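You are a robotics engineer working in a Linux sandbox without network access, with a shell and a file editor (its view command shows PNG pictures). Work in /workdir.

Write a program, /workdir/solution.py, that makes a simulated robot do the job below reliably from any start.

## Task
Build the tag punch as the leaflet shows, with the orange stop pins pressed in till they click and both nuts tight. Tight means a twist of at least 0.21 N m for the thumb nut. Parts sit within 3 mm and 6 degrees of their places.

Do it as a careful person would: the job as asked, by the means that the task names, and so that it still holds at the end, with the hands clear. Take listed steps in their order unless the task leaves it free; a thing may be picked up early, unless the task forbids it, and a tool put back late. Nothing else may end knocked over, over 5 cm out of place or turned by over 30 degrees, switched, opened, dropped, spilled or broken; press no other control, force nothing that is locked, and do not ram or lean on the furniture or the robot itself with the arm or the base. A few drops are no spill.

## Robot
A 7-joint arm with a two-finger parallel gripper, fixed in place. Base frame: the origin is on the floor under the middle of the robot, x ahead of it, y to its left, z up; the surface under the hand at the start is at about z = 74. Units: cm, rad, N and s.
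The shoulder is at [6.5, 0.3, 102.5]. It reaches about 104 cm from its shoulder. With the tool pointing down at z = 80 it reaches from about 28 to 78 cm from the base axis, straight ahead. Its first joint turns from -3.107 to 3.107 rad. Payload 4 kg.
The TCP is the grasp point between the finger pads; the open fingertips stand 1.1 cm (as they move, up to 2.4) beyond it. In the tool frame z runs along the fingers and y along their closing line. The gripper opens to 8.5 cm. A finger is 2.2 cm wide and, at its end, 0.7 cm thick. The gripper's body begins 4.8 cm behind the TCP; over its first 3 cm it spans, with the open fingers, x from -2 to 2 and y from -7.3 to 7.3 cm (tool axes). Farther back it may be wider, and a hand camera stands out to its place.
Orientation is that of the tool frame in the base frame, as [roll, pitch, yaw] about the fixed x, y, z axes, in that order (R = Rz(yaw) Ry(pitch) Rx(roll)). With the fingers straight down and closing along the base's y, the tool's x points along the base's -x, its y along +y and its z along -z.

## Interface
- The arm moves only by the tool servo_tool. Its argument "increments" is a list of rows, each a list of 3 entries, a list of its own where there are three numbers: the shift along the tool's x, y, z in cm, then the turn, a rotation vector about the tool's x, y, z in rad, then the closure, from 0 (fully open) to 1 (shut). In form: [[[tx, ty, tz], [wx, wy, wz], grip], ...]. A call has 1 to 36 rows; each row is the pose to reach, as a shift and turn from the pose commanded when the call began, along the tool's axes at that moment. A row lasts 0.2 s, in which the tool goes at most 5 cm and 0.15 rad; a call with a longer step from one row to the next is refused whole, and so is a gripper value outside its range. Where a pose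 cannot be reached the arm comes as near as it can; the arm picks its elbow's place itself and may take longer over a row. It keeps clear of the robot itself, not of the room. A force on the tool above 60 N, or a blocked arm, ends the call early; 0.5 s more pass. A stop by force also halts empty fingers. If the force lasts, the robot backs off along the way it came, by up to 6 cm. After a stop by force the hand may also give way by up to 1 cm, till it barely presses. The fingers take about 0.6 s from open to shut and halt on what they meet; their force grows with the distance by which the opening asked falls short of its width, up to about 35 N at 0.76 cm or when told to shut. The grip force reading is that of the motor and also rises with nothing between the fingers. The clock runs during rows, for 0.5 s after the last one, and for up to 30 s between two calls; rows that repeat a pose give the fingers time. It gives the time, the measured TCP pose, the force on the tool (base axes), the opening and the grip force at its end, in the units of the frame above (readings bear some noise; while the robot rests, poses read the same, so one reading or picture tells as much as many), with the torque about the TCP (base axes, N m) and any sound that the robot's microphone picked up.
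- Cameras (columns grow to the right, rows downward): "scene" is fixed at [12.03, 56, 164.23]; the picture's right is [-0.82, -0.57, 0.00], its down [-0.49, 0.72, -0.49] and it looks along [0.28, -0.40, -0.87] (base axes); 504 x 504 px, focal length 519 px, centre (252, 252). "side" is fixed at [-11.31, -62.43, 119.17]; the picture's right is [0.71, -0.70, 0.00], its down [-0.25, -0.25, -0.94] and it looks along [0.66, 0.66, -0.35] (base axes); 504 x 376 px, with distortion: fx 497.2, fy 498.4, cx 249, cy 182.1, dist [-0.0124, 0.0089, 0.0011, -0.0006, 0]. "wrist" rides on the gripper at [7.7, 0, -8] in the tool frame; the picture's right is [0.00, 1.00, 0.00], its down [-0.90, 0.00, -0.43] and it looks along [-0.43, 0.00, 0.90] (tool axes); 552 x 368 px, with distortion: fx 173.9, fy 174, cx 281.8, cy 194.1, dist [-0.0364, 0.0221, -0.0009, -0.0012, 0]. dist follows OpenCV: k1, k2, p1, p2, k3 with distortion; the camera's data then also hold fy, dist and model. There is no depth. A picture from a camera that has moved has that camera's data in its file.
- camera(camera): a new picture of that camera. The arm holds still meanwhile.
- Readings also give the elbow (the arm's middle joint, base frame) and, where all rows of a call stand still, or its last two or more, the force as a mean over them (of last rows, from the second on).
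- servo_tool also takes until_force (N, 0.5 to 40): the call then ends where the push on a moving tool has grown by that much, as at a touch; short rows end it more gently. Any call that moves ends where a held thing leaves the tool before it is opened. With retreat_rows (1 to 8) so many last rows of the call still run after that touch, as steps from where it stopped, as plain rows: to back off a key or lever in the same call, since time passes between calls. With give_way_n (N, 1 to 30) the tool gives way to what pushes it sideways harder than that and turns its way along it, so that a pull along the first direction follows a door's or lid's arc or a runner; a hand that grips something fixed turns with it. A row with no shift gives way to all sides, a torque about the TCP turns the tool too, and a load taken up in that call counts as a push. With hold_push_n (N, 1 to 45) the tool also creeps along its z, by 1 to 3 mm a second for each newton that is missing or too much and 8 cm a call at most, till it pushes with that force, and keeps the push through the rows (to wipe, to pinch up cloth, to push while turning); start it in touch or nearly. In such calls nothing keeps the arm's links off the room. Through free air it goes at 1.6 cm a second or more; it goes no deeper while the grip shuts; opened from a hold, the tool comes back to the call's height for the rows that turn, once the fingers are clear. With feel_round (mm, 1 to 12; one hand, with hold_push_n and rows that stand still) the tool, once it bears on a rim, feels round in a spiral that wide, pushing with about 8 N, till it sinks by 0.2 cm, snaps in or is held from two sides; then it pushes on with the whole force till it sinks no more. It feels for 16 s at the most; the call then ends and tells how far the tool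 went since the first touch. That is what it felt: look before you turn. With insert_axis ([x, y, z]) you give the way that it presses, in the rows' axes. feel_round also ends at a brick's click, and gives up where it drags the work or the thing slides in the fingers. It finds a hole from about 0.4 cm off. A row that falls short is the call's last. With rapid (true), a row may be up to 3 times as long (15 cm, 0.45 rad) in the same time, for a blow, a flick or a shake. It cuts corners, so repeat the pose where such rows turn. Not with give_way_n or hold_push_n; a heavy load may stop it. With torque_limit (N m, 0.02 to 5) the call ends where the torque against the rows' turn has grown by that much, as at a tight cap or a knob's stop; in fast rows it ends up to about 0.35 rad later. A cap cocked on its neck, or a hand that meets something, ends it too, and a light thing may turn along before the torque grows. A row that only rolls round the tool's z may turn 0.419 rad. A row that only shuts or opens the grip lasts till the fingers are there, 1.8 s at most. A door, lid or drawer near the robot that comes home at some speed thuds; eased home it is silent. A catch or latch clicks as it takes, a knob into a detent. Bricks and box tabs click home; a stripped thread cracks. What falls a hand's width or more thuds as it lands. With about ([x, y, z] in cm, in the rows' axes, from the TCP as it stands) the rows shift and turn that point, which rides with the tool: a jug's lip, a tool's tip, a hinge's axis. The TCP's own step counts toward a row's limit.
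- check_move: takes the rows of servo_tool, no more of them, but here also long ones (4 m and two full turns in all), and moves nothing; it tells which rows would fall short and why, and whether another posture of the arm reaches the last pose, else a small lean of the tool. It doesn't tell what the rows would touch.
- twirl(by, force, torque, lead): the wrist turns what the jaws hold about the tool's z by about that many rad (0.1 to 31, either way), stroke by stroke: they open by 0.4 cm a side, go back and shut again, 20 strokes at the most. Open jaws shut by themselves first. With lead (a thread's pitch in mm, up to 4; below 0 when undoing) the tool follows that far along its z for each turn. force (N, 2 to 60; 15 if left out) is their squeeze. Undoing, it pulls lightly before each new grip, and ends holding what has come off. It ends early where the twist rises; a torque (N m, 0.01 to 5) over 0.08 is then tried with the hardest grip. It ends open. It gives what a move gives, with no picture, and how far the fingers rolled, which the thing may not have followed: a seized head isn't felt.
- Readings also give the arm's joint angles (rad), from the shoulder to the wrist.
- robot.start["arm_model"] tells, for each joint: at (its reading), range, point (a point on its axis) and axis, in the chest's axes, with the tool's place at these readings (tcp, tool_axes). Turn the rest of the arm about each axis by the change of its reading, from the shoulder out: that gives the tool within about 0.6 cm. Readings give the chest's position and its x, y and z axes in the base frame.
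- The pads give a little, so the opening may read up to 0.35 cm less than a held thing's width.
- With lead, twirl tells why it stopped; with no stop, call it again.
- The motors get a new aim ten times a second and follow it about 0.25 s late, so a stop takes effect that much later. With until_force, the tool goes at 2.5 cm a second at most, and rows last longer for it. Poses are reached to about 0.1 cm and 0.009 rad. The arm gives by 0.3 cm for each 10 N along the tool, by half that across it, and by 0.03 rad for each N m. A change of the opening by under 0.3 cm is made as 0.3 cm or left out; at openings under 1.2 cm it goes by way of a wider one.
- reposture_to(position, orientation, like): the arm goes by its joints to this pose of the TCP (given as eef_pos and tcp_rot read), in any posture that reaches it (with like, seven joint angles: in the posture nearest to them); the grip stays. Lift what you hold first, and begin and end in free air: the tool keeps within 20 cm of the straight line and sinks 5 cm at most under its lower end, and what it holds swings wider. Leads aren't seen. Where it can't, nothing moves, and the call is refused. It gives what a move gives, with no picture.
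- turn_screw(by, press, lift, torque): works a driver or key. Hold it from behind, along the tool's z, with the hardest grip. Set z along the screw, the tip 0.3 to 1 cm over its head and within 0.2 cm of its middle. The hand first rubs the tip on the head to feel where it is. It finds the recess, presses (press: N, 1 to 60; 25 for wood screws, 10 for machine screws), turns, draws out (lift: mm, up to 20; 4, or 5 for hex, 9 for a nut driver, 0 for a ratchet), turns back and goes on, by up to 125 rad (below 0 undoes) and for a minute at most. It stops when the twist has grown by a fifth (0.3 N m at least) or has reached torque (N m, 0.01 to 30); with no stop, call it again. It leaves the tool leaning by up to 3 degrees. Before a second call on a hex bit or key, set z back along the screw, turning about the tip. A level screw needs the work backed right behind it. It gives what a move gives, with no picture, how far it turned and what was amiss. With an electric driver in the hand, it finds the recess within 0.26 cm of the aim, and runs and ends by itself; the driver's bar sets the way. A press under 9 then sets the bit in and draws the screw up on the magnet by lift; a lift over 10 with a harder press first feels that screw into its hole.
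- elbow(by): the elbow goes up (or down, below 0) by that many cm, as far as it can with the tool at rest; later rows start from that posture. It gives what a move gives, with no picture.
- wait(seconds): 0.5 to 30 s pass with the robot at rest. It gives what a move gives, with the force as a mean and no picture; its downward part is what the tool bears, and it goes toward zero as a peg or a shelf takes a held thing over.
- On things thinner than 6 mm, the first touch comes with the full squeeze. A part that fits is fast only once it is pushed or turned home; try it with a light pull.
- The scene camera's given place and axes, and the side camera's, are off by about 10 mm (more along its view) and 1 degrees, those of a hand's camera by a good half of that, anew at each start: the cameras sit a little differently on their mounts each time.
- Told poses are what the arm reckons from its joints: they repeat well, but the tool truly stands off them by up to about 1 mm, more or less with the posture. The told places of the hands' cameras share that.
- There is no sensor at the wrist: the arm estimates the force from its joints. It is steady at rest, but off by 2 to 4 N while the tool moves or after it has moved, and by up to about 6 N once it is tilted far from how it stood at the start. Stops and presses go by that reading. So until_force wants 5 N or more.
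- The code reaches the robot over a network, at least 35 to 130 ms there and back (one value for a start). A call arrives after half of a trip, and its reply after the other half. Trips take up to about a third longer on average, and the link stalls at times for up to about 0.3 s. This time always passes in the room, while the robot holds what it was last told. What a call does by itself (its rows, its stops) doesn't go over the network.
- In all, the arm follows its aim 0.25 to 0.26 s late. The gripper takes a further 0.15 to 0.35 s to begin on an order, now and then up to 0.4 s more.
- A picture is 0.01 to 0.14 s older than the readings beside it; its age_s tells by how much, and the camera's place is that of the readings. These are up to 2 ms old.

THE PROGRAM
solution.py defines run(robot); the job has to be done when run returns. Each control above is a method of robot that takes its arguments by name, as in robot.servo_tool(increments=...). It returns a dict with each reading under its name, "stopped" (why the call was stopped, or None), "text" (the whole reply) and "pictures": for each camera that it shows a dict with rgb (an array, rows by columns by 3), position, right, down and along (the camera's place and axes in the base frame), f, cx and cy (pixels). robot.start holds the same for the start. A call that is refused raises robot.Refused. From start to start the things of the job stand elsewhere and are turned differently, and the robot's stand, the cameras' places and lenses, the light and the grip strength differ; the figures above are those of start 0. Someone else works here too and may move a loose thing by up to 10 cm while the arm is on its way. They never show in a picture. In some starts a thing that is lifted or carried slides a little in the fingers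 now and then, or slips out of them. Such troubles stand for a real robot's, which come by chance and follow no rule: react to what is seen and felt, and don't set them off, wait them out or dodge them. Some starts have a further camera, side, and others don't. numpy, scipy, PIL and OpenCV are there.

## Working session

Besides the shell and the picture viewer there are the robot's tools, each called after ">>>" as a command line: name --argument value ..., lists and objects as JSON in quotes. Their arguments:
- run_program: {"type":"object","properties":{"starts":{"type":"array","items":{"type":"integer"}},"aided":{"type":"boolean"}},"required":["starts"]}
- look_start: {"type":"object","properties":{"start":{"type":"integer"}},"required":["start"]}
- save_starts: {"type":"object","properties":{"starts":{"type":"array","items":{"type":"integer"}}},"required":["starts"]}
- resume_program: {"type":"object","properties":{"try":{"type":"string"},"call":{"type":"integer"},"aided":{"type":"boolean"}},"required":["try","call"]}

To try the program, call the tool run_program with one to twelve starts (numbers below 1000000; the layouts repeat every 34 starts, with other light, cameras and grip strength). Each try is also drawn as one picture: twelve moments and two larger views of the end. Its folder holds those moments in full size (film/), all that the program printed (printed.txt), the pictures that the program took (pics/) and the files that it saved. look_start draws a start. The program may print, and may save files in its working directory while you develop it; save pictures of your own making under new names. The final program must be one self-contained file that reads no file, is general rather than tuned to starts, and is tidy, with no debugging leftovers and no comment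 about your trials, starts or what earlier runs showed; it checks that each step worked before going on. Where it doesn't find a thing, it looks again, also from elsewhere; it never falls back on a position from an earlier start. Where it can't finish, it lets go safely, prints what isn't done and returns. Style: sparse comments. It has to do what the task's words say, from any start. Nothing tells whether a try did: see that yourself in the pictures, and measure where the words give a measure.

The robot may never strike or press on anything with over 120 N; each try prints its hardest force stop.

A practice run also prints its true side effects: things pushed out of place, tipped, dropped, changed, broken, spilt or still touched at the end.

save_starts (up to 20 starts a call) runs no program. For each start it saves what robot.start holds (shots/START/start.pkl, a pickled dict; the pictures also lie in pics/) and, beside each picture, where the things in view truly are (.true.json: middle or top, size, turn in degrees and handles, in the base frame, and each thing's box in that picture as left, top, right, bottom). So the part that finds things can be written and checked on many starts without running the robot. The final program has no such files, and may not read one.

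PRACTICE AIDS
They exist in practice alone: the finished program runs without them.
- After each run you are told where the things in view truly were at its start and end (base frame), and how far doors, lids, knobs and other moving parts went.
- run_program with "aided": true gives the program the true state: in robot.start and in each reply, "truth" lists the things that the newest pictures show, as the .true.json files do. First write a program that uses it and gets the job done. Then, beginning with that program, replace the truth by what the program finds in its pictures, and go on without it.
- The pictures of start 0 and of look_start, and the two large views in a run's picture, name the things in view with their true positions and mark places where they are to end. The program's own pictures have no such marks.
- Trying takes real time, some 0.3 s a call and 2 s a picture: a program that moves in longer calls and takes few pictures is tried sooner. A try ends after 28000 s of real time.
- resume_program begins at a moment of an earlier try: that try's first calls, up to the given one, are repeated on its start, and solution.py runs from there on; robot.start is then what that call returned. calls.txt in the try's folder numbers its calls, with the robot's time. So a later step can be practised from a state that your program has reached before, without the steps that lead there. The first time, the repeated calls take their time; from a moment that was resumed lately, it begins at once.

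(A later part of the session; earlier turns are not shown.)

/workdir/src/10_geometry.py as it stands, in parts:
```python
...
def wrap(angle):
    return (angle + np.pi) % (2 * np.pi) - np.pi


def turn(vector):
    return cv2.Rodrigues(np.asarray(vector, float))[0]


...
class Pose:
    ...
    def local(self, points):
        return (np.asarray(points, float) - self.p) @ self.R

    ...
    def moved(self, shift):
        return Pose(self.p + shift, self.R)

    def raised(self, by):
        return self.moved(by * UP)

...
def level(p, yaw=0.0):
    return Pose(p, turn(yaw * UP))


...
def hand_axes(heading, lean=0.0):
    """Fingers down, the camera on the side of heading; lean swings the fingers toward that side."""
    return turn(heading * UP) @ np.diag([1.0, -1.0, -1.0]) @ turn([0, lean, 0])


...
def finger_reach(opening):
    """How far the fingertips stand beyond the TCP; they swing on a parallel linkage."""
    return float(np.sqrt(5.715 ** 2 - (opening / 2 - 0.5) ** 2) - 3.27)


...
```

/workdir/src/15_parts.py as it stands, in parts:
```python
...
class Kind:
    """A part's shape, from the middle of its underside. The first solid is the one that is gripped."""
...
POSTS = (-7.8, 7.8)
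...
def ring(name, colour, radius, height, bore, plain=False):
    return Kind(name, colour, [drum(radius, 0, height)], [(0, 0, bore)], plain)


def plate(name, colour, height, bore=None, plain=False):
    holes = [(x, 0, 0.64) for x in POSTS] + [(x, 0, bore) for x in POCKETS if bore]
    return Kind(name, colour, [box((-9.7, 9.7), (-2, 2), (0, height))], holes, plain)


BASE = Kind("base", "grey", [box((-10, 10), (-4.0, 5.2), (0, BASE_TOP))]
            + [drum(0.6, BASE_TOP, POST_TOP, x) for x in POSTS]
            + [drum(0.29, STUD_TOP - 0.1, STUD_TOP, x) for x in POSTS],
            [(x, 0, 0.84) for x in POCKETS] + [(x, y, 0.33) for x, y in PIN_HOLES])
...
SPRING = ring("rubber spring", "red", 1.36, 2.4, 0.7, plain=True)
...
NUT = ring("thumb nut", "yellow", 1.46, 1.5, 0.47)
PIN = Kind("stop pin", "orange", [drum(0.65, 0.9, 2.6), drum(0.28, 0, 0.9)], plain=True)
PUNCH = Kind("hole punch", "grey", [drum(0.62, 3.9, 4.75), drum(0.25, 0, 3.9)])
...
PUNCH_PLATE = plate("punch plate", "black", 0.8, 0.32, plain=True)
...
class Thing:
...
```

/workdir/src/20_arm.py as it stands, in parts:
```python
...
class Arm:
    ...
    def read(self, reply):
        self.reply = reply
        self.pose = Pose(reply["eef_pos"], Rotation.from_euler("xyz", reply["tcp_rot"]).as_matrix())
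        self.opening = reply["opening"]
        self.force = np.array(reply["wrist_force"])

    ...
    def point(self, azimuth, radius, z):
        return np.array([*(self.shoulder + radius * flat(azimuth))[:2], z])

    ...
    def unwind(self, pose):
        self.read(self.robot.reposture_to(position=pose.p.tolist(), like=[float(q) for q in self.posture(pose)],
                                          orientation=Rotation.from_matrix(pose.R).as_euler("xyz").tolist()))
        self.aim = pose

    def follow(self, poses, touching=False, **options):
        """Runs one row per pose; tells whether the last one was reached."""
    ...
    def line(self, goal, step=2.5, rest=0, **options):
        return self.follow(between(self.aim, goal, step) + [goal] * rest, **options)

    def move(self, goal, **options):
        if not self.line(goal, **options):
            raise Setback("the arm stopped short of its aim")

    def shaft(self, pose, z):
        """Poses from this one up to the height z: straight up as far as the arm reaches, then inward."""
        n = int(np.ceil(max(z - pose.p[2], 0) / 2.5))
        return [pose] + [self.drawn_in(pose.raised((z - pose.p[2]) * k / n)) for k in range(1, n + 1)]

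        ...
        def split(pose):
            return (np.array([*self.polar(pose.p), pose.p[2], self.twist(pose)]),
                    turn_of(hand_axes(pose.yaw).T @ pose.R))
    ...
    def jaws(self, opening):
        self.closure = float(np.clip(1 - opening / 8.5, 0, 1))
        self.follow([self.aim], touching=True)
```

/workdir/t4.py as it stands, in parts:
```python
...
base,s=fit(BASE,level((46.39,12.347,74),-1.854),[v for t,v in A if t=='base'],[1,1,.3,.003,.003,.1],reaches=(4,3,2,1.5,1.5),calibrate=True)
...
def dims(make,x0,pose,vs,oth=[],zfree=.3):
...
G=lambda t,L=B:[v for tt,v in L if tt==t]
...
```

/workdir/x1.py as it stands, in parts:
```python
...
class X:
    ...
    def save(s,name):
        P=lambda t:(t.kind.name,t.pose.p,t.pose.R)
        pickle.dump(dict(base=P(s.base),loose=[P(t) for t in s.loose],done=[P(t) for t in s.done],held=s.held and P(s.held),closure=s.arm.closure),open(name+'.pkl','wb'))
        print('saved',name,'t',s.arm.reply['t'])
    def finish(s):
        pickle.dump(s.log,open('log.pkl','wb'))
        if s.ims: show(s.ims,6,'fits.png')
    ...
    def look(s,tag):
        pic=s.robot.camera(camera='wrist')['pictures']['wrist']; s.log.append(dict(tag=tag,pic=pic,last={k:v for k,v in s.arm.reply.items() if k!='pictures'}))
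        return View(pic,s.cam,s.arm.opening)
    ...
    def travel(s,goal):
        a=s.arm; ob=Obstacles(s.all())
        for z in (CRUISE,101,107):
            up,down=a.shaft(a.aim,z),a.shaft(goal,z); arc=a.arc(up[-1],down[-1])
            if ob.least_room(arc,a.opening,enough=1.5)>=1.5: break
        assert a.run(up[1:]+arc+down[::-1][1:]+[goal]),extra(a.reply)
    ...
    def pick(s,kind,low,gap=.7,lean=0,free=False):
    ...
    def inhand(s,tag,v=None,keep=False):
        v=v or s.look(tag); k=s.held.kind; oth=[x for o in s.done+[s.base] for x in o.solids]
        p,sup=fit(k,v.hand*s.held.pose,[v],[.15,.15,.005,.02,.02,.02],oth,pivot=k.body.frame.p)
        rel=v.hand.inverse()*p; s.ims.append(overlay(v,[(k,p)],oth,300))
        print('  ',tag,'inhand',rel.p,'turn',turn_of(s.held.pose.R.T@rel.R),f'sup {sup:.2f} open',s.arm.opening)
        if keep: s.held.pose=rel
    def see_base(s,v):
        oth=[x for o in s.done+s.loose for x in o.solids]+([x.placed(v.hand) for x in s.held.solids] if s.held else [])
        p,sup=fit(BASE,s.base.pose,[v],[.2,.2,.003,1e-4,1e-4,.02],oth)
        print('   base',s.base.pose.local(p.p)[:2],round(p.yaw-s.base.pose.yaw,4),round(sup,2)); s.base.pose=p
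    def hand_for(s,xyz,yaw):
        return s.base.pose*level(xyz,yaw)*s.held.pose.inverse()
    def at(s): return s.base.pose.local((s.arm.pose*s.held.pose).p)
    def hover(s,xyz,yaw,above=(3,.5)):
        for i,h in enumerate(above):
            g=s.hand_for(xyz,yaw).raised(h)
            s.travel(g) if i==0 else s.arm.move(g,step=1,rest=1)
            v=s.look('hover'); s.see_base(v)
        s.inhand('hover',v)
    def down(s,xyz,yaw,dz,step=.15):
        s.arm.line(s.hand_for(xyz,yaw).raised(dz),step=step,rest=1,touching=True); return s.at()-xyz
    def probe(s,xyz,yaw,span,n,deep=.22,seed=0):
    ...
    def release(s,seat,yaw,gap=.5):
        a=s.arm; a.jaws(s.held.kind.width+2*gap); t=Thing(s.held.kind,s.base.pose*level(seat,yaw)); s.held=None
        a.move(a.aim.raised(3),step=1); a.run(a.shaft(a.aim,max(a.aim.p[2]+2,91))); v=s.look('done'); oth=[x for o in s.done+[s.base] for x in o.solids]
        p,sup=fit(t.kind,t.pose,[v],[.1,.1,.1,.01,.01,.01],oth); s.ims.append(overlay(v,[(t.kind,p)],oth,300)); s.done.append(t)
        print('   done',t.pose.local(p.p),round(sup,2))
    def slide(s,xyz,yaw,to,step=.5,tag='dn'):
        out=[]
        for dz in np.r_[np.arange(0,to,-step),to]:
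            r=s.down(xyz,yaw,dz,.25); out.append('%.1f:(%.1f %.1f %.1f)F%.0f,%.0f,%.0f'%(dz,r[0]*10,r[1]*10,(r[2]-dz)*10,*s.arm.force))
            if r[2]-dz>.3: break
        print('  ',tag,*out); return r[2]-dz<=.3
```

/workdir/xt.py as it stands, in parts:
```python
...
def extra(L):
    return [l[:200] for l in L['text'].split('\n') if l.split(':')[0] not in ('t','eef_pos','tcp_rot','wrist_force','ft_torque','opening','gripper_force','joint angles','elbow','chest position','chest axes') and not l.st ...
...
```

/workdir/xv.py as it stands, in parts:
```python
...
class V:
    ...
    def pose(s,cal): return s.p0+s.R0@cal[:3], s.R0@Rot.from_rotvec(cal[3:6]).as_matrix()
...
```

View /workdir/v/o.png

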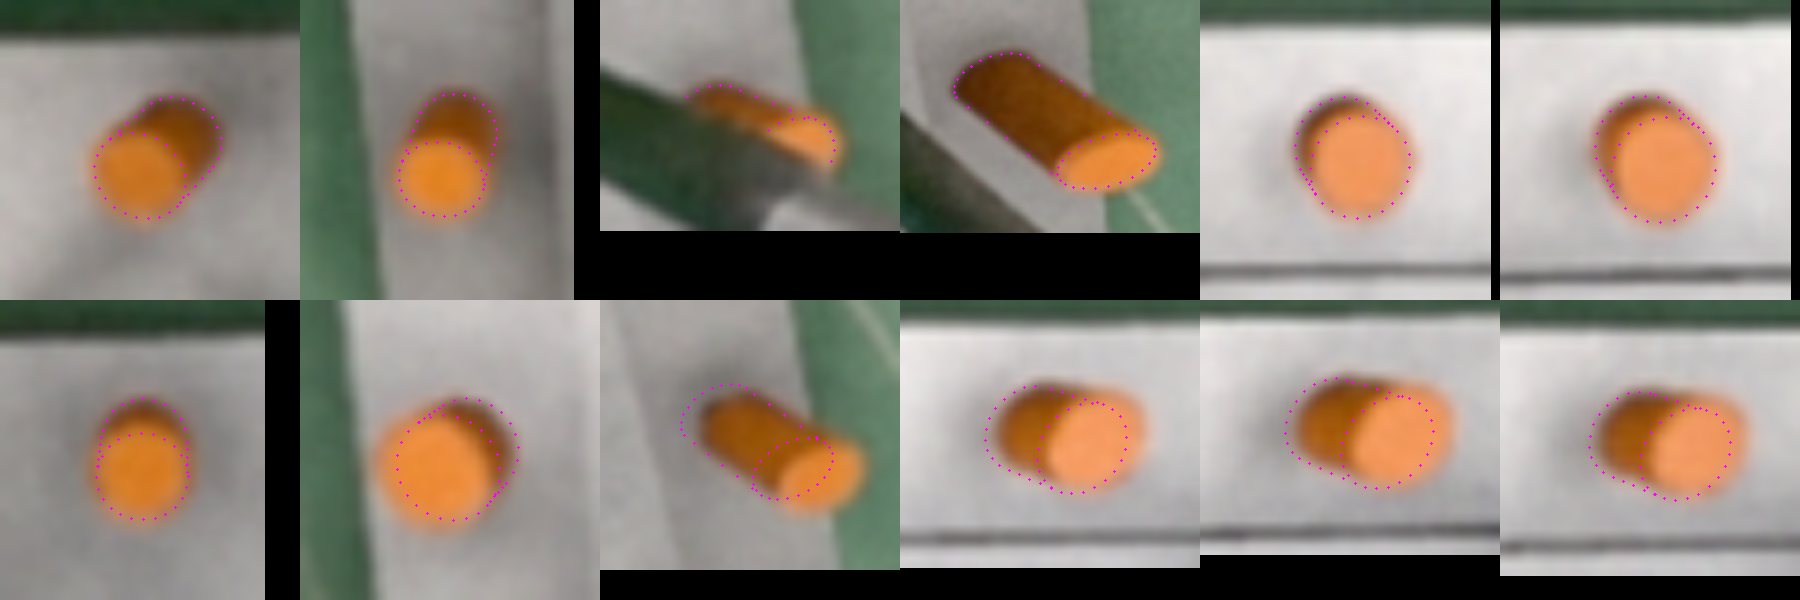

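```bash
cd /workdir && cat > t6.py <<'E'
exec(open('t4.py').read().split("dims(lambda r,h,b:ring('button'")[0])
dims(lambda px,py,qx,qy,oy:Kind('base','',BASE.solids,[(x,oy,.84) for x in (-qx,0,qx)]+[(x,py,.33) for x in (-px,px)]),[4,3.7,4.2,0,0],base,G('base',A)+G('hover',C))
E
python3 t6.py
sed -i 's/drum(0.65, 0.9, 2.6)/drum(0.68, 0.9, 2.6)/' src/15_parts.py
cat > solution.py <<'E'
import sys; sys.path.insert(0,'/workdir')
from x1 import *
def run(robot):
    x=X(robot,'/workdir/runs/013_start0/s5.pkl'); a=x.arm
    try:
        a.jaws(0); R=hand_axes(x.base.pose.yaw+np.pi/2); g=Pose(x.base.pose.at([4,3.8,3.9+finger_reach(0)]),R)
        x.travel(g.raised(1.5)); a.move(g.raised(.5),step=.3)
        for i in range(14):
            a.line(a.aim.raised(-.25),rest=1,touching=True); print('press',a.pose.p-g.p,a.force,extra(a.reply))
            if extra(a.reply) or a.force[2]>52: break
        a.line(a.aim.raised(4),step=.6)
        for px in POSTS:
            x.pick(SPRING,.5); e=np.array([px,0,12.1]); yaw=np.pi/2
            x.hover(e,yaw,(2,.5))
            if not x.slide(e,yaw,-7.4,2): return
            x.release((px,0,4.6),yaw)
        x.pick(PUNCH_PLATE,.15); e=np.array([0,0,12.1])
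        x.hover(e,0,(2,.5))
        if not x.slide(e,0,-4.9,1): return
        x.release((0,0,7.0),0); x.save('s6')
        x.pick(PUNCH,4.0); e=np.array([0,0,7.8]); yaw=np.pi/2
        x.hover(e,yaw); x.save('s7')
        x.probe(e,yaw,.12,36,deep=.25); x.inhand('after')
    finally: x.finish()
E
```

```text
[46.387 12.347 73.953] [-0.001  0.002 -1.854] 0.9207935341660544 [0.46  0.115 0.518] [-0.002  0.     0.015]
base [ 4.006  3.697  4.172  0.    -0.008] [46.391 12.343 73.949] 0.91
```

>>> resume_program --try "013_start0" --call 384

```text
start 0: the program ran to its end; ended at 764 s after 173 calls; force stops 0; side effects: punch is still touched; picture: runs/014_start0/film.png
truly, at the start (base frame, cm): punch base middle [47.1, 12.1, 80.1], turned -106.0 degrees; die plate middle [39.1, 40.4, 75.6], turned 3.0 degrees; stripper plate middle [39.2, -19.3, 75.6], turned 15.0 degrees; punch plate middle [38.7, 48.2, 75.6], turned 3.0 degrees; head plate middle [49.6, -29.8, 75.6], turned -31.0 degrees; die button middle [43.4, 25.9, 74.9], turned -74.0 degrees; hole punch middle [29.9, -1.4, 76.4], turned -9.0 degrees; die button middle [36.8, 5.5, 74.9], turned -19.0 degrees; hole punch middle [36.9, -8.1, 76.4], turned -45.0 degrees; die button middle [35.8, 11.7, 74.9], turned 170.0 degrees; hole punch middle [52.7, -1.5, 76.4], turned 91.0 degrees; spacer collar middle [42.3, 30.1, 74.4], turned -177.0 degrees; rubber spring middle [58.5, 5.4, 75.2], turned -40.0 degrees; washer middle [57.6, 40.2, 75.3], turned -91.0 degrees; spacer collar middle [50.4, 31.3, 74.4], turned 1.0 degrees; rubber spring middle [58.5, 12.4, 75.2], turned -116.0 degrees
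truly, at the end (base frame, cm): punch base middle [47.1, 12.1, 80.1], turned -106.0 degrees; die plate middle [46.5, 12.3, 76.6], turned -106.0 degrees; stripper plate middle [46.5, 12.3, 78.2], turned -106.0 degrees; punch plate middle [46.5, 12.3, 81.4], turned -106.0 degrees; head plate middle [49.6, -29.8, 75.6], turned -31.0 degrees; die button middle [47.7, 16.3, 76.1], turned 120.0 degrees; hole punch middle [46.5, 12.2, 84.7], turned -26.0 degrees; die button middle [46.5, 12.3, 76.1], turned -45.0 degrees; hole punch middle [36.9, -8.1, 76.4], turned -45.0 degrees; die button middle [45.3, 8.3, 76.1], turned -163.0 degrees; hole punch middle [52.7, -1.5, 76.4], turned 91.0 degrees; spacer collar middle [48.6, 19.8, 77.4], turned 116.0 degrees; rubber spring middle [48.7, 19.8, 79.8], turned -88.0 degrees; washer middle [57.6, 40.2, 75.3], turned -91.0 degrees; spacer collar middle [44.3, 4.8, 77.4], turned -45.0 degrees; rubber spring middle [44.3, 4.8, 79.8], turned -179.0 degrees
0.093 2.936] turn [-0.014  0.009  0.   ] sup 0.27 open 2.38
   dn 0.0:(0.2 -0.4 -0.4)F-0,-0,4 -2.0:(-0.3 0.2 0.3)F1,1,4 -4.0:(0.2 0.6 -0.2)F-1,0,4 -6.0:(-0.2 0.4 0.2)F1,-1,4 -7.4:(0.4 0.5 0.1)F0,-0,2
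   done [ 0.04  -0.011  0.143] 0.84
pick rubber spring room 1.4 sup 0.68 0.62 d [0.161 0.043] open 2.38 rel [0.093 0.06  2.928] F [-1.2 -0.8  3.8]
   lift inhand [-0.025 -0.028  2.927] turn [-0.003  0.035 -0.   ] sup 0.39 open 2.38
   base [-0.026 -0.005] 0.0014 0.84
   base [-0.026 -0.002] -0.001 0.84
   hover inhand [-0.025  0.023  2.928] turn [-0.008  0.021 -0.   ] sup 0.33 open 2.38
   dn 0.0:(0.0 0.0 -0.5)F-2,0,4 -2.0:(0.2 0.4 0.2)F-2,1,2 -4.0:(0.3 0.6 -0.0)F0,-0,4 -6.0:(0.4 0.5 -0.1)F-0,-1,2 -7.4:(0.2 0.5 -0.4)F0,-1,3
   done [0.059 0.005 0.131] 0.83
pick punch plate room 1.3 sup 0.83 0.85 d [ 0.01  -0.025] open 4.02 rel [0.017 0.025 2.444] F [-0.5  0.   2.7]
   lift inhand [ 0.079 -0.007  2.444] turn [-0.004  0.006  0.001] sup 0.81 open 4.02
   base [0. 0.] 0.0 0.0
   base [ 0.017 -0.021] -0.0003 1.0
   hover inhand [ 0.076 -0.     2.444] turn [-0.003  0.005  0.002] sup 0.83 open 4.02
   dn 0.0:(-0.2 0.0 -0.2)F0,0,0 -1.0:(0.1 0.2 0.4)F0,-0,0 -2.0:(0.2 -0.2 -0.3)F-0,0,-1 -3.0:(0.3 0.2 0.2)F-2,1,-1 -4.0:(-0.1 0.2 -0.1)F-1,-1,-1 -4.9:(-0.1 -0.4 0.0)F-0,1,-1
   done [-0.068 -0.005 -0.085] 0.87
saved s6 t 634.1
pick hole punch room 1.5 sup 0.97 0.85 d [-0.025  0.024] open 1.29 rel [0.021 0.009 6.462] F [-0.5 -0.7  2.9]
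   lift inhand [ 0.048 -0.036  6.462] turn [-0.007  0.004  0.   ] sup 0.87 open 1.29
   base [ 0.027 -0.001] -0.0004 0.78
   base [-0.017 -0.006] -0.0001 0.82
   hover inhand [ 0.253 -0.031  6.458] turn [ 0.001 -0.043  0.   ] sup 0.53 open 1.29
saved s7 t 653.1
(-0.1 -0.0 z-2.7 F4) (0.6 -0.3 z-2.7 F4) (-0.1 0.6 z-2.4 F4) (0.4 0.6 z-2.4 F2) (-0.6 0.6 z-2.4 F2) (-0.3 0.5 z-2.3 F3) (0.2 0.2 z-2.3 F3) (-0.3 0.3 z-2.3 F2) (0.1 -0.3 z-2.3 F5) (0.3 0.5 z-2.2 F2) (0.1 -0.3 z-2.2 F4) (0.2 0.8 z-2.2 F3) (-0.3 0.1 z-2.2 F5) (0.6 -0.4 z-2.2 F4) (0.2 0.4 z-2.1 F3) (0.7 0.2 z-2.1 F3) (0.3 -0.5 z-2.1 F3) (0.0 0.7 z-2.1 F2) (-0.8 0.7 z-2.0 F4) (0.4 0.8 z-2.0 F2) (-0.3 -0.3 z-2.0 F4) (0.4 0.5 z-2.0 F3) (0.5 -0.5 z-1.9 F2) (-0.3 0.0 z-1.9 F3) (0.4 0.0 z-1.9 F3) (-0.7 -0.3 z-1.4 F5) (-1.6 1.1 z-0.3 F8) (1.1 0.3 z-0.3 F9) (-0.8 0.2 z-0.2 F8) (-0.9 0.6 z-0.2 F8) (-0.1 1.9 z-0.2 F8) (-0.2 1.3 z-0.2 F7) (-1.3 -0.1 z-0.1 F8) (1.2 1.0 z-0.1 F7) (-0.8 1.7 z0.0 F8) (-0.5 1.5 z0.0 F7) 
   after inhand [ 0.156 -0.038  6.461] turn [ 0.002 -0.024  0.   ] sup 0.84 open 1.29
```

```bash
cd /workdir && head -14 runs/014_start0/printed.txt | cut -c1-200; tail -1 runs/014_start0/calls.txt; grep -n "653.[0-9] s" runs/014_start0/calls.txt
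```

```text
press [0.003 0.031 0.452] [-0.9  0.9  6.1] []
press [0.003 0.031 0.442] [-2.4  0.6 11. ] []
press [0.023 0.021 0.462] [-3.9  0.6 17.3] []
press [0.033 0.031 0.462] [-5.   0.5 21.5] []
press [0.053 0.071 0.452] [-6.2  0.4 27.6] []
press [0.053 0.061 0.442] [-7.1  1.4 31.5] []
press [-0.067  0.051  0.012] [-7.3 -0.2 29. ] ['heard: snap']
pick rubber spring room 1.4 sup 0.61 0.57 d [ 0.122 -0.019] open 2.38 rel [0.088 0.071 2.936] F [-0.4  0.1  3.8]
   lift inhand [-0.031 -0.035  2.936] turn [-0.     0.023  0.   ] sup 0.45 open 2.38
   base [0.082 0.014] 0.0004 0.86
   base [-0.011  0.022] 0.0003 0.87
   hover inhand [0.032 0.093 2.936] turn [-0.014  0.009  0.   ] sup 0.27 open 2.38
   dn 0.0:(0.2 -0.4 -0.4)F-0,-0,4 -2.0:(-0.3 0.2 0.3)F1,1,4 -4.0:(0.2 0.6 -0.2)F-1,0,4 -6.0:(-0.2 0.4 0.2)F1,-1,4 -7.4:(0.4 0.5 0.1)F0,-0,2
   done [ 0.04  -0.011  0.143] 0.84
557 764.2 s camera
482:482 653.1 s servo_tool
483:483 653.2 s camera
```

View /workdir/runs/014_start0/fits.png

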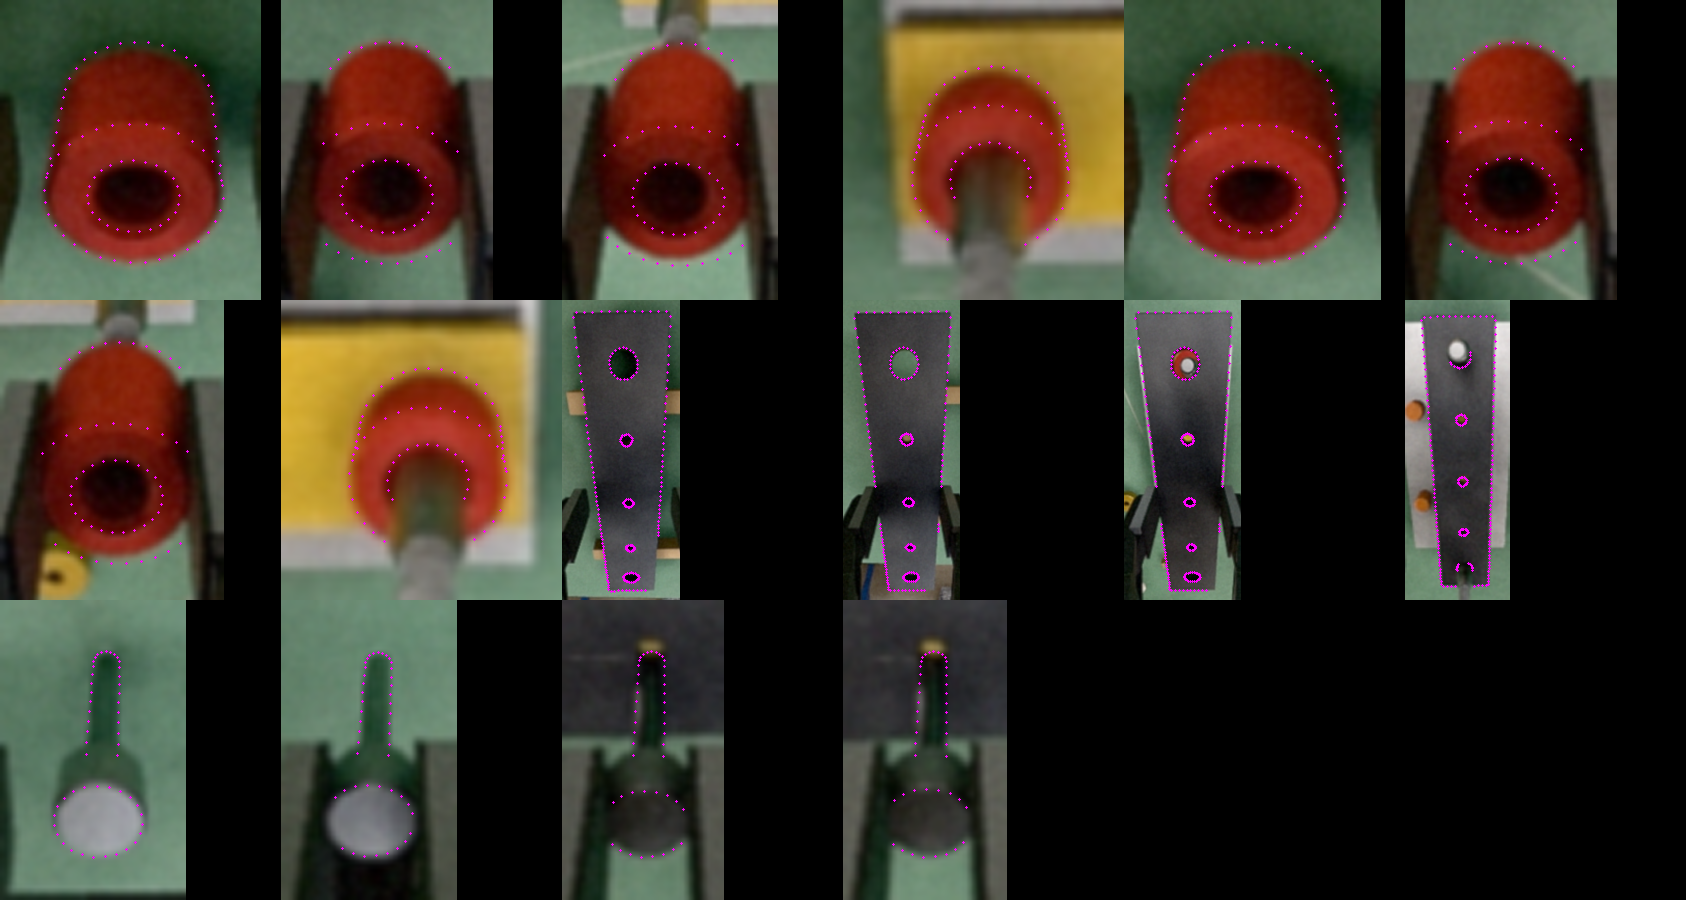

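```bash
cd /workdir
cat > solution.py <<'E'
import sys; sys.path.insert(0,'/workdir')
from x1 import *
def run(robot):
    x=X(robot,'/workdir/runs/014_start0/s7.pkl'); a=x.arm
    try:
        for i,px in enumerate((0,-4.2,4.2)):
            e=np.array([px,0,7.8]); yaw=np.pi/2
            if i: x.pick(PUNCH,4.0); x.hover(e,yaw)
            for k in range(8):
                r=x.down(e+np.r_[np.random.RandomState(k).uniform(-.08,.08,2)*(k>0),0],yaw,-.25); print('   down',r*10,a.force)
                if r[2]<-.14: break
                x.down(e,yaw,.3,.3)
            x.slide(e,yaw,-3.8,.8)
            x.release((px,0,3.9),yaw)
        x.save('s8')
        x.pick(HEAD_PLATE,.25,free=True); e=np.array([0,0,12.1])
        x.hover(e,0,(2,.5))
        if not x.slide(e,0,-3.3,1): return
        x.release((0,0,8.7),0)
        for px in POSTS:
            x.pick(WASHER,.0); e=np.array([px,0,12.1]); yaw=np.pi/2
            x.hover(e,yaw,(2,.5))
            if px<0: x.probe(e,yaw,.22,20,deep=.3)
            if not x.slide(e,yaw,-2.0): return
            x.release((px,0,9.9),yaw)
        x.save('s9')
        x.pick(NUT,.3); e=np.array([-7.8,0,12.1]); yaw=np.pi/2
        x.hover(e,yaw,(2,.5)); x.save('s10')
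        x.slide(e,yaw,-.6,.1)
    finally: x.finish()
E
```

```text
(no output)
```

>>> resume_program --try "014_start0" --call 483

```text
start 0: the program ran to its end; ended at 758 s after 81 calls; force stops 0; side effects: punch head is still touched; picture: runs/015_start0/film.png
truly, at the start (base frame, cm): punch base middle [47.1, 12.1, 80.1], turned -106.0 degrees; die plate middle [39.1, 40.4, 75.6], turned 3.0 degrees; stripper plate middle [39.2, -19.3, 75.6], turned 15.0 degrees; punch plate middle [38.7, 48.2, 75.6], turned 3.0 degrees; head plate middle [49.6, -29.8, 75.6], turned -31.0 degrees; die button middle [43.4, 25.9, 74.9], turned -74.0 degrees; hole punch middle [29.9, -1.4, 76.4], turned -9.0 degrees; die button middle [36.8, 5.5, 74.9], turned -19.0 degrees; hole punch middle [36.9, -8.1, 76.4], turned -45.0 degrees; die button middle [35.8, 11.7, 74.9], turned 170.0 degrees; hole punch middle [52.7, -1.5, 76.4], turned 91.0 degrees; spacer collar middle [42.3, 30.1, 74.4], turned -177.0 degrees; rubber spring middle [58.5, 5.4, 75.2], turned -40.0 degrees; washer middle [57.6, 40.2, 75.3], turned -91.0 degrees; spacer collar middle [50.4, 31.3, 74.4], turned 1.0 degrees; rubber spring middle [58.5, 12.4, 75.2], turned -116.0 degrees
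truly, at the end (base frame, cm): punch base middle [47.1, 12.1, 80.1], turned -106.0 degrees; die plate middle [46.5, 12.3, 76.6], turned -106.0 degrees; stripper plate middle [46.5, 12.3, 78.2], turned -106.0 degrees; punch plate middle [46.5, 12.3, 81.4], turned -106.0 degrees; head plate middle [46.3, 12.6, 85.2], turned -108.0 degrees; hole punch middle [46.5, 12.3, 80.4], turned -26.0 degrees; hole punch middle [47.7, 16.3, 80.4], turned -62.0 degrees; hole punch middle [45.3, 8.3, 80.4], turned 75.0 degrees; rubber spring middle [48.7, 19.8, 79.8], turned -88.0 degrees; washer middle [57.6, 40.2, 75.3], turned -91.0 degrees; rubber spring middle [44.3, 4.8, 79.8], turned -179.0 degrees; washer middle [57.4, 34.2, 75.3], turned -91.0 degrees; thumb nut middle [29.1, 12.9, 74.7], turned 100.0 degrees; stop pin middle [51.2, 15.1, 76.7], turned -96.0 degrees; thumb nut middle [58.7, 18.7, 74.7], turned 97.0 degrees; stop pin middle [48.9, 7.4, 76.7], turned -96.0 degrees
   down [ 0.191  0.602 -2.088] [0.6 0.1 3.5]
   dn 0.0:(0.2 0.3 0.2)F1,0,3 -0.8:(-0.1 0.3 0.0)F-1,1,4 -1.6:(0.3 0.5 0.6)F-0,0,4 -2.4:(0.2 0.4 0.5)F-1,-1,4 -3.2:(-0.5 0.4 0.5)F-1,0,3 -3.8:(0.1 0.5 -0.1)F1,1,3
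   done [ 0.036 -0.004 -0.008] 1.0
pick hole punch room 1.4 sup 0.96 0.83 d [0.001 0.018] open 1.29 rel [0.004 0.019 6.462] F [-0.3 -0.5  4.3]
   lift inhand [-0.067  0.015  6.461] turn [0.017 0.003 0.   ] sup 0.91 open 1.29
   base [0.017 0.024] -0.0004 0.72
   base [0.028 0.006] 0.0002 0.76
   hover inhand [0.115 0.016 6.459] turn [ 0.008 -0.033 -0.   ] sup 0.67 open 1.29
   down [-0.226 -0.229 -2.162] [-1.5  1.8  3.6]
   dn 0.0:(-0.2 0.1 0.5)F-2,2,3 -0.8:(-0.0 0.1 0.4)F-1,3,3 -1.6:(-0.3 0.4 0.3)F-0,-1,4 -2.4:(-0.4 0.6 0.2)F-1,1,4 -3.2:(-0.4 0.1 -0.3)F0,0,4 -3.8:(-0.5 0.4 -0.1)F0,0,5
   done [0.005 0.067 0.017] 1.0
pick hole punch room 1.5 sup 0.97 0.90 d [-0.019  0.002] open 1.29 rel [-0.013  0.03   6.452] F [-1.4 -1.4  2.1]
   lift inhand [-0.05   0.036  6.452] turn [ 0.005 -0.007 -0.   ] sup 0.78 open 1.29
   base [-0.058 -0.031] 0.0016 0.76
   base [0.01  0.023] -0.0008 0.77
   hover inhand [0.118 0.033 6.45 ] turn [ 0.005 -0.032  0.   ] sup 0.73 open 1.29
   down [-0.092 -0.417 -2.85 ] [ 0.4 -0.1  4.4]
   dn 0.0:(-0.0 0.2 0.3)F0,1,3 -0.8:(0.1 -0.3 -0.7)F1,1,3 -1.6:(0.2 -0.3 -0.4)F0,-1,3 -2.4:(-0.4 -0.1 -0.4)F-1,-1,3 -3.2:(0.2 0.2 -0.3)F1,-0,2 -3.8:(-0.4 -0.2 0.5)F1,2,5
   done [-0.033  0.043  0.024] 1.0
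saved s8 t 732.3
pick head plate room 1.5 sup 0.91 0.78 d [ 0.05  -0.036] open 4.1 rel [ 0.116 -0.055  2.531] F [0.4 0.3 2. ]
   lift inhand [0.124 0.048 2.526] turn [-0.013  0.004  0.001] sup 0.66 open 4.1
   base [-0.003 -0.316] -0.0103 0.98
   base [-0.   -0.04] -0.0086 0.98
   hover inhand [0.122 0.05  2.527] turn [0.001 0.007 0.001] sup 0.70 open 4.1
   dn 0.0:(-0.1 0.6 -0.1)F-0,-1,2 -1.0:(0.3 0.6 0.3)F1,0,3 -2.0:(-1.7 1.1 3.4)F1,2,11
```

```bash
cd /workdir && grep -E " 732.[0-9] s" runs/015_start0/calls.txt; python3 - <<'E'
s=open('x1.py').read()
s=s.replace('''    def hover(s,xyz,yaw,above=(3,.5)):
''','''    def hover(s,xyz,yaw,above=(3,.5)):
        if not s.held.kind.round:
            g=s.hand_for(xyz,yaw).raised(3.5); s.travel(g.moved(7*s.base.pose.R[:,1])); s.see_base(s.look('aside'))
            s.arm.move(s.hand_for(xyz,yaw).raised(3.5)); s.arm.move(s.hand_for(xyz,yaw).raised(.5),step=1,rest=1); return s.inhand('hover')
''')
open('x1.py','w').write(s)
s=open('solution.py').read()
i=s.index('        for i,px in'); j=s.index("        x.pick(HEAD_PLATE")
s=(s[:i]+s[j:]).replace('014_start0/s7','015_start0/s8')
open('solution.py','w').write(s)
E
```

```text
545 732.3 s servo_tool
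546 732.4 s camera
```

>>> resume_program --try "015_start0" --call 546

```text
start 0: the program ran to its end; ended at 911 s after 136 calls; force stops 0; side effects: punch nut is still touched; picture: runs/016_start0/film.png
truly, at the start (base frame, cm): punch base middle [47.1, 12.1, 80.1], turned -106.0 degrees; die plate middle [39.1, 40.4, 75.6], turned 3.0 degrees; stripper plate middle [39.2, -19.3, 75.6], turned 15.0 degrees; punch plate middle [38.7, 48.2, 75.6], turned 3.0 degrees; head plate middle [49.6, -29.8, 75.6], turned -31.0 degrees; die button middle [43.4, 25.9, 74.9], turned -74.0 degrees; hole punch middle [29.9, -1.4, 76.4], turned -9.0 degrees; die button middle [36.8, 5.5, 74.9], turned -19.0 degrees; hole punch middle [36.9, -8.1, 76.4], turned -45.0 degrees; die button middle [35.8, 11.7, 74.9], turned 170.0 degrees; hole punch middle [52.7, -1.5, 76.4], turned 91.0 degrees; spacer collar middle [42.3, 30.1, 74.4], turned -177.0 degrees; rubber spring middle [58.5, 5.4, 75.2], turned -40.0 degrees; washer middle [57.6, 40.2, 75.3], turned -91.0 degrees; spacer collar middle [50.4, 31.3, 74.4], turned 1.0 degrees; rubber spring middle [58.5, 12.4, 75.2], turned -116.0 degrees
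truly, at the end (base frame, cm): punch base middle [47.1, 12.1, 80.1], turned -106.0 degrees; die plate middle [46.5, 12.3, 76.6], turned -106.0 degrees; stripper plate middle [46.5, 12.3, 78.2], turned -106.0 degrees; punch plate middle [46.5, 12.3, 81.4], turned -106.0 degrees; head plate middle [46.5, 12.3, 83.4], turned -106.0 degrees; hole punch middle [46.5, 12.3, 80.4], turned -26.0 degrees; hole punch middle [47.7, 16.3, 80.4], turned -62.0 degrees; hole punch middle [45.3, 8.4, 80.4], turned 73.0 degrees; rubber spring middle [48.7, 19.8, 79.8], turned -88.0 degrees; washer middle [48.6, 19.8, 84.2], turned -152.0 degrees; rubber spring middle [44.3, 4.8, 79.8], turned -179.0 degrees; washer middle [44.3, 4.9, 84.2], turned -138.0 degrees; thumb nut middle [48.6, 19.7, 86.2], turned 54.0 degrees; stop pin middle [51.2, 15.1, 76.7], turned -96.0 degrees; thumb nut middle [58.7, 18.7, 74.7], turned 97.0 degrees; stop pin middle [48.9, 7.4, 76.7], turned -96.0 degrees
ck head plate room 1.5 sup 0.89 0.86 d [ 0.049 -0.027] open 4.02 rel [0.02  0.08  2.538] F [-0.2  1.3  2.9]
   lift inhand [0.067 0.07  2.534] turn [-0.02   0.006 -0.   ] sup 0.69 open 4.02
   base [ 0.016 -0.036] 0.0019 0.62
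   hover inhand [0.008 0.099 2.535] turn [-0.019  0.003 -0.004] sup 0.73 open 4.02
   dn 0.0:(-0.3 0.2 0.1)F-0,-0,1 -1.0:(-0.4 0.2 0.1)F0,-0,0 -2.0:(-0.4 0.1 -0.5)F-1,0,2 -3.0:(0.1 -0.1 -0.4)F-1,0,1 -3.3:(0.2 -0.2 -0.2)F-1,1,1
   done [-0.04   0.042  0.014] 0.87
pick washer room 1.5 sup 1.00 0.94 d [0.036 0.002] open 2.3 rel [ 0.064 -0.015  2.456] F [-0.1  1.4  3.4]
   lift inhand [0.043 0.026 2.455] turn [-0.006  0.011 -0.   ] sup 0.77 open 2.3
   base [0.017 0.036] -0.0017 0.77
   base [ 0.001 -0.   ] -0.0001 0.86
   hover inhand [0.019 0.049 2.456] turn [-0.004 -0.009  0.   ] sup 0.64 open 2.3
(-1.0 0.4 z-3.3 F3) (-0.4 0.9 z-2.8 F3) (-0.3 -0.0 z-2.8 F3) (-0.2 0.3 z-2.7 F4) (-0.0 0.0 z-2.6 F4) (-0.0 0.0 z-2.5 F5) (-0.9 0.8 z-2.4 F3) (0.0 0.4 z-2.3 F4) (1.4 0.7 z0.4 F9) (-2.0 -1.7 z0.5 F10) (-2.6 1.3 z0.5 F8) (-1.8 1.3 z0.5 F9) (0.5 1.7 z0.6 F10) (1.6 1.1 z0.6 F9) (-2.5 0.8 z0.6 F11) (-2.5 0.8 z0.6 F9) (-1.9 1.7 z0.6 F10) (1.6 -0.1 z0.6 F9) (0.2 2.5 z0.7 F8) (-1.2 2.0 z0.7 F9) 
   dn 0.0:(-0.4 0.0 -0.2)F-0,-1,3 -0.5:(-0.4 0.1 -0.3)F0,1,2 -1.0:(-0.5 0.1 -0.4)F0,0,3 -1.5:(-0.1 -0.1 -0.3)F-0,-1,4 -2.0:(-0.2 -0.0 -0.1)F0,1,2
   done [-0.021 -0.011  0.086] 0.84
pick washer room 1.5 sup 1.00 0.94 d [ 0.02 -0.  ] open 2.42 rel [ 0.002 -0.009  2.458] F [-0.5 -1.3  3.8]
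   lift inhand [-0.046  0.071  2.458] turn [-0.002 -0.004  0.   ] sup 0.79 open 2.42
   base [-0.079 -0.01 ] 0.0006 0.9
   base [0.017 0.002] 0.0001 0.89
   hover inhand [-0.038  0.07   2.458] turn [ 0.004  0.009 -0.   ] sup 0.69 open 2.42
   dn 0.0:(-0.6 0.2 -0.6)F1,0,6 -0.5:(-0.5 0.2 0.1)F-0,-0,5 -1.0:(-0.3 0.3 0.1)F0,-0,4 -1.5:(-0.5 0.2 -0.6)F1,1,4 -2.0:(-0.5 0.1 -0.4)F0,0,4
   done [-0.015  0.026  0.03 ] 0.84
saved s9 t 885.6
pick thumb nut room 1.5 sup 0.87 0.81 d [0.016 0.033] open 2.96 rel [ 0.054 -0.043  2.657] F [ 0.5 -0.1  2.9]
   lift inhand [0.025 0.075 2.656] turn [-0.02   0.012 -0.   ] sup 0.66 open 2.96
   base [ 0.058 -0.018] -0.0015 0.98
   base [0.013 0.013] 0.0008 0.98
   hover inhand [0.008 0.053 2.657] turn [-0.011  0.008  0.   ] sup 0.84 open 2.96
saved s10 t 903.5
   dn 0.0:(0.2 -0.1 -0.1)F0,2,4 -0.1:(-0.5 0.1 0.2)F1,2,4 -0.2:(-0.3 -0.0 -0.4)F1,2,4 -0.3:(-0.3 -0.0 0.4)F1,2,3 -0.4:(-0.5 0.3 0.1)F1,2,4 -0.5:(-0.5 0.0 -0.2)F1,2,5 -0.6:(-0.3 0.1 -0.5)F1,1,5
```

```bash
cd /workdir && grep -E " 903.[0-9] s" runs/016_start0/calls.txt; cat > solution.py <<'E'
import sys; sys.path.insert(0,'/workdir')
from x1 import *
def run(robot):
    x=X(robot,'/workdir/runs/016_start0/s10.pkl'); a=x.arm
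    try:
        e=np.array([-7.8,0,12.1]); yaw=np.pi/2
        x.down(e,yaw,0); x.slide(e+[0,0,-.5],yaw,-1.4,.1)
        a.line(a.aim.raised(.15),touching=True)
        for i in range(6):
            a.read(robot.twirl(by=6.0 if i<2 else 31,force=20,torque=.3,lead=1.25)); print(x.base.pose.local(a.pose.p),a.pose.yaw,a.opening,a.force,a.reply['ft_torque'],a.reply['t'],a.reply['stopped'],[l for l in a.reply['text'].split('\n')[-3:] if not l.startswith('chest')],extra(a.reply))
            if i==0: print({k:v for k,v in a.reply.items() if k not in('pictures','text')})
            x.look('tw')
    finally: x.finish()
E
```

```text
674 903.5 s servo_tool
675 903.7 s camera
```

>>> resume_program --try "016_start0" --call 675

```text
start 0: the program ran to its end; ended at 1125 s after 24 calls; force stops 0; side effects: none; picture: runs/017_start0/film.png
truly, at the start (base frame, cm): punch base middle [47.1, 12.1, 80.1], turned -106.0 degrees; die plate middle [39.1, 40.4, 75.6], turned 3.0 degrees; stripper plate middle [39.2, -19.3, 75.6], turned 15.0 degrees; punch plate middle [38.7, 48.2, 75.6], turned 3.0 degrees; head plate middle [49.6, -29.8, 75.6], turned -31.0 degrees; die button middle [43.4, 25.9, 74.9], turned -74.0 degrees; hole punch middle [29.9, -1.4, 76.4], turned -9.0 degrees; die button middle [36.8, 5.5, 74.9], turned -19.0 degrees; hole punch middle [36.9, -8.1, 76.4], turned -45.0 degrees; die button middle [35.8, 11.7, 74.9], turned 170.0 degrees; hole punch middle [52.7, -1.5, 76.4], turned 91.0 degrees; spacer collar middle [42.3, 30.1, 74.4], turned -177.0 degrees; rubber spring middle [58.5, 5.4, 75.2], turned -40.0 degrees; washer middle [57.6, 40.2, 75.3], turned -91.0 degrees; spacer collar middle [50.4, 31.3, 74.4], turned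 1.0 degrees; rubber spring middle [58.5, 12.4, 75.2], turned -116.0 degrees
truly, at the end (base frame, cm): punch base middle [47.1, 12.1, 80.1], turned -106.0 degrees; die plate middle [46.5, 12.3, 76.6], turned -106.0 degrees; stripper plate middle [46.5, 12.3, 78.2], turned -106.0 degrees; punch plate middle [46.5, 12.3, 81.4], turned -106.0 degrees; head plate middle [46.5, 12.3, 83.4], turned -106.0 degrees; hole punch middle [46.5, 12.3, 80.4], turned -26.0 degrees; hole punch middle [47.7, 16.3, 80.4], turned -61.0 degrees; hole punch middle [45.3, 8.3, 80.4], turned 73.0 degrees; rubber spring middle [48.6, 19.8, 79.8], turned -88.0 degrees; washer middle [48.6, 19.8, 84.1], turned -153.0 degrees; rubber spring middle [44.3, 4.8, 79.8], turned -179.0 degrees; washer middle [44.3, 4.9, 84.4], turned -137.0 degrees; thumb nut middle [48.7, 19.8, 85.1], turned 32.0 degrees; stop pin middle [51.2, 15.1, 76.7], turned -96.0 degrees; thumb nut middle [58.7, 18.7, 74.7], turned 97.0 degrees; stop pin middle [48.9, 7.4, 76.7], turned -96.0 degrees
   dn 0.0:(-0.3 0.4 0.2)F-0,1,2 -0.1:(-0.4 0.4 -0.3)F-1,1,3 -0.2:(-0.3 0.4 -0.4)F-1,1,3 -0.3:(-0.3 0.4 0.8)F-1,0,3 -0.4:(-0.5 0.2 0.1)F1,2,2 -0.5:(-0.8 0.6 -0.2)F2,3,2 -0.6:(-0.8 0.6 0.7)F1,2,5 -0.7:(-0.8 0.6 1.7)F0,2,8 -0.8:(-0.8 0.5 2.7)F1,2,7 -0.9:(-0.9 0.5 3.7)F-0,2,9
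[-7.808  0.013 13.638] 3.141 4.45 [0.  1.2 2.2] [-0.13, 0.04, -0.07] 939.0 None ['fingers rolled: 6.004', 'strokes: 3'] ['mean force: [0.1, 1.09, 1.54]', 'fingers rolled: 6.004', 'strokes: 3']
{'stopped': None, 't': 939.0, 'eef_pos': [48.58, 19.81, 87.61], 'tcp_rot': [3.14, 0.005, 3.141], 'wrist_force': [0.0, 1.2, 2.2], 'mean force': [0.1, 1.09, 1.54], 'ft_torque': [-0.13, 0.04, -0.07], 'opening': 4.45, 'gripper_force': 0.0, 'joint angles': [1.093, 0.785, 1.115, 1.714, -0.773, 1.145, -2.889], 'elbow': [20.7, 26.4, 131.81], 'chest position': [0.01, 0.01, 102.46], 'chest axes': [[1.0, 0.0, 0.0], [0.0, 1.0, 0.0], [0.0, 0.0, 1.0]], 'fingers rolled': 6.004, 'strokes': 3}
[-7.838 -0.027 13.488] -2.86 4.45 [-1.4 -1.1  2.7] [0.17, -0.14, 0.1] 970.9 None ['fingers rolled: 6.004', 'strokes: 3'] ['mean force: [-1.27, -1.31, 2.48]', 'fingers rolled: 6.004', 'strokes: 3']
[-7.842  0.024 13.238] 3.067 4.45 [-0.1  0.9  0.5] [-0.16, -0.04, 0.13] 1030.5 None ['fingers rolled: 12.915', 'strokes: 5'] ['mean force: [0.01, 0.95, 0.58]', 'fingers rolled: 12.915', 'strokes: 5']
[-7.839  0.015 12.928] 3.064 4.45 [0.7 0.1 2.9] [0.1, 0.04, 0.06] 1089.9 None ['fingers rolled: 12.566', 'strokes: 5'] ['mean force: [0.57, 0.1, 2.78]', 'fingers rolled: 12.566', 'strokes: 5']
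[-7.857  0.041 12.878] 0.3509999999999999 4.45 [ 1.8 -1.2  3.6] [0.22, 0.25, 0.1] 1112.8 the twist at the wrist rose to the torque asked for ['fingers rolled: 0.541', 'strokes: 2', 'stopped: the twist at the wrist rose to the torque asked for'] ['mean force: [1.82, -0.96, 3.48]', 'fingers rolled: 0.541', 'strokes: 2', 'stopped: the twist at the wrist rose to the torque asked for']
[-7.879  0.045 12.888] 0.321 4.45 [-0.2  0.1  2.9] [0.07, 0.01, 0.04] 1124.4 the twist at the wrist rose to the torque asked for ['fingers rolled: 0.035', 'strokes: 2', 'stopped: the twist at the wrist rose to the torque asked for'] ['mean force: [-0.04, 0.44, 2.72]', 'fingers rolled: 0.035', 'strokes: 2', 'stopped: the twist at the wrist rose to the torque asked for']
```

```bash
cd /workdir
tail -1 runs/017_start0/calls.txt; cat > solution.py <<'E'
import sys; sys.path.insert(0,'/workdir')
from x1 import *
def run(robot):
    x=X(robot,'/workdir/runs/016_start0/s10.pkl'); a=x.arm
    def measure():
        a.aim=a.pose; a.jaws(0); y0=a.pose.yaw; t0=a.reply['ft_torque'][2]; out=[]
        for k in range(14):
            a.follow([a.aim*Pose(R=turn([0,0,.006]))]*3,touching=True); out.append('(%.3f %.2f)'%(wrap(y0-a.pose.yaw),a.reply['ft_torque'][2]-t0))
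        print('meas',t0,*out,extra(a.reply)); a.jaws(4.4)
    try:
        x.held=None; a.closure=1-4.45/8.5; x.done.append(Thing(NUT,x.base.pose*level((-7.8,0,10.4))))
        measure()
        a.move(a.aim.raised(4)); a.run(a.shaft(a.aim,108)); print(a.reply['joint angles']); a.unwind(Pose(a.point(0.2,42,108),hand_axes(0.2))); print(a.reply['t'])
        x.pick(NUT,.3); e=np.array([7.8,0,12.1]); yaw=np.pi/2
        x.hover(e,yaw,(2,.5)); x.down(e,yaw,0); x.slide(e+[0,0,-.5],yaw,-1.,.15)
        a.line(a.aim.raised(.2),touching=True)
        for tq in (.3,.3,.3,.3,.3):
            a.read(robot.twirl(by=31,force=20,torque=tq,lead=1.25)); print(x.base.pose.local(a.pose.p),a.reply['t'],a.reply['stopped'],a.reply['fingers rolled'],a.reply['joint angles'])
            if a.reply['stopped']: break
        measure()
        for tq in (.4,.5,.7,1.):
            a.read(robot.twirl(by=3,force=20,torque=tq,lead=1.25)); print(tq,x.base.pose.local(a.pose.p),a.reply['t'],extra(a.reply)[1:])
        a.aim=a.pose; a.move(a.aim.raised(8)); x.see_base(x.look('end'))
    finally: x.finish()
E
```

```text
699 1124.5 s camera
```

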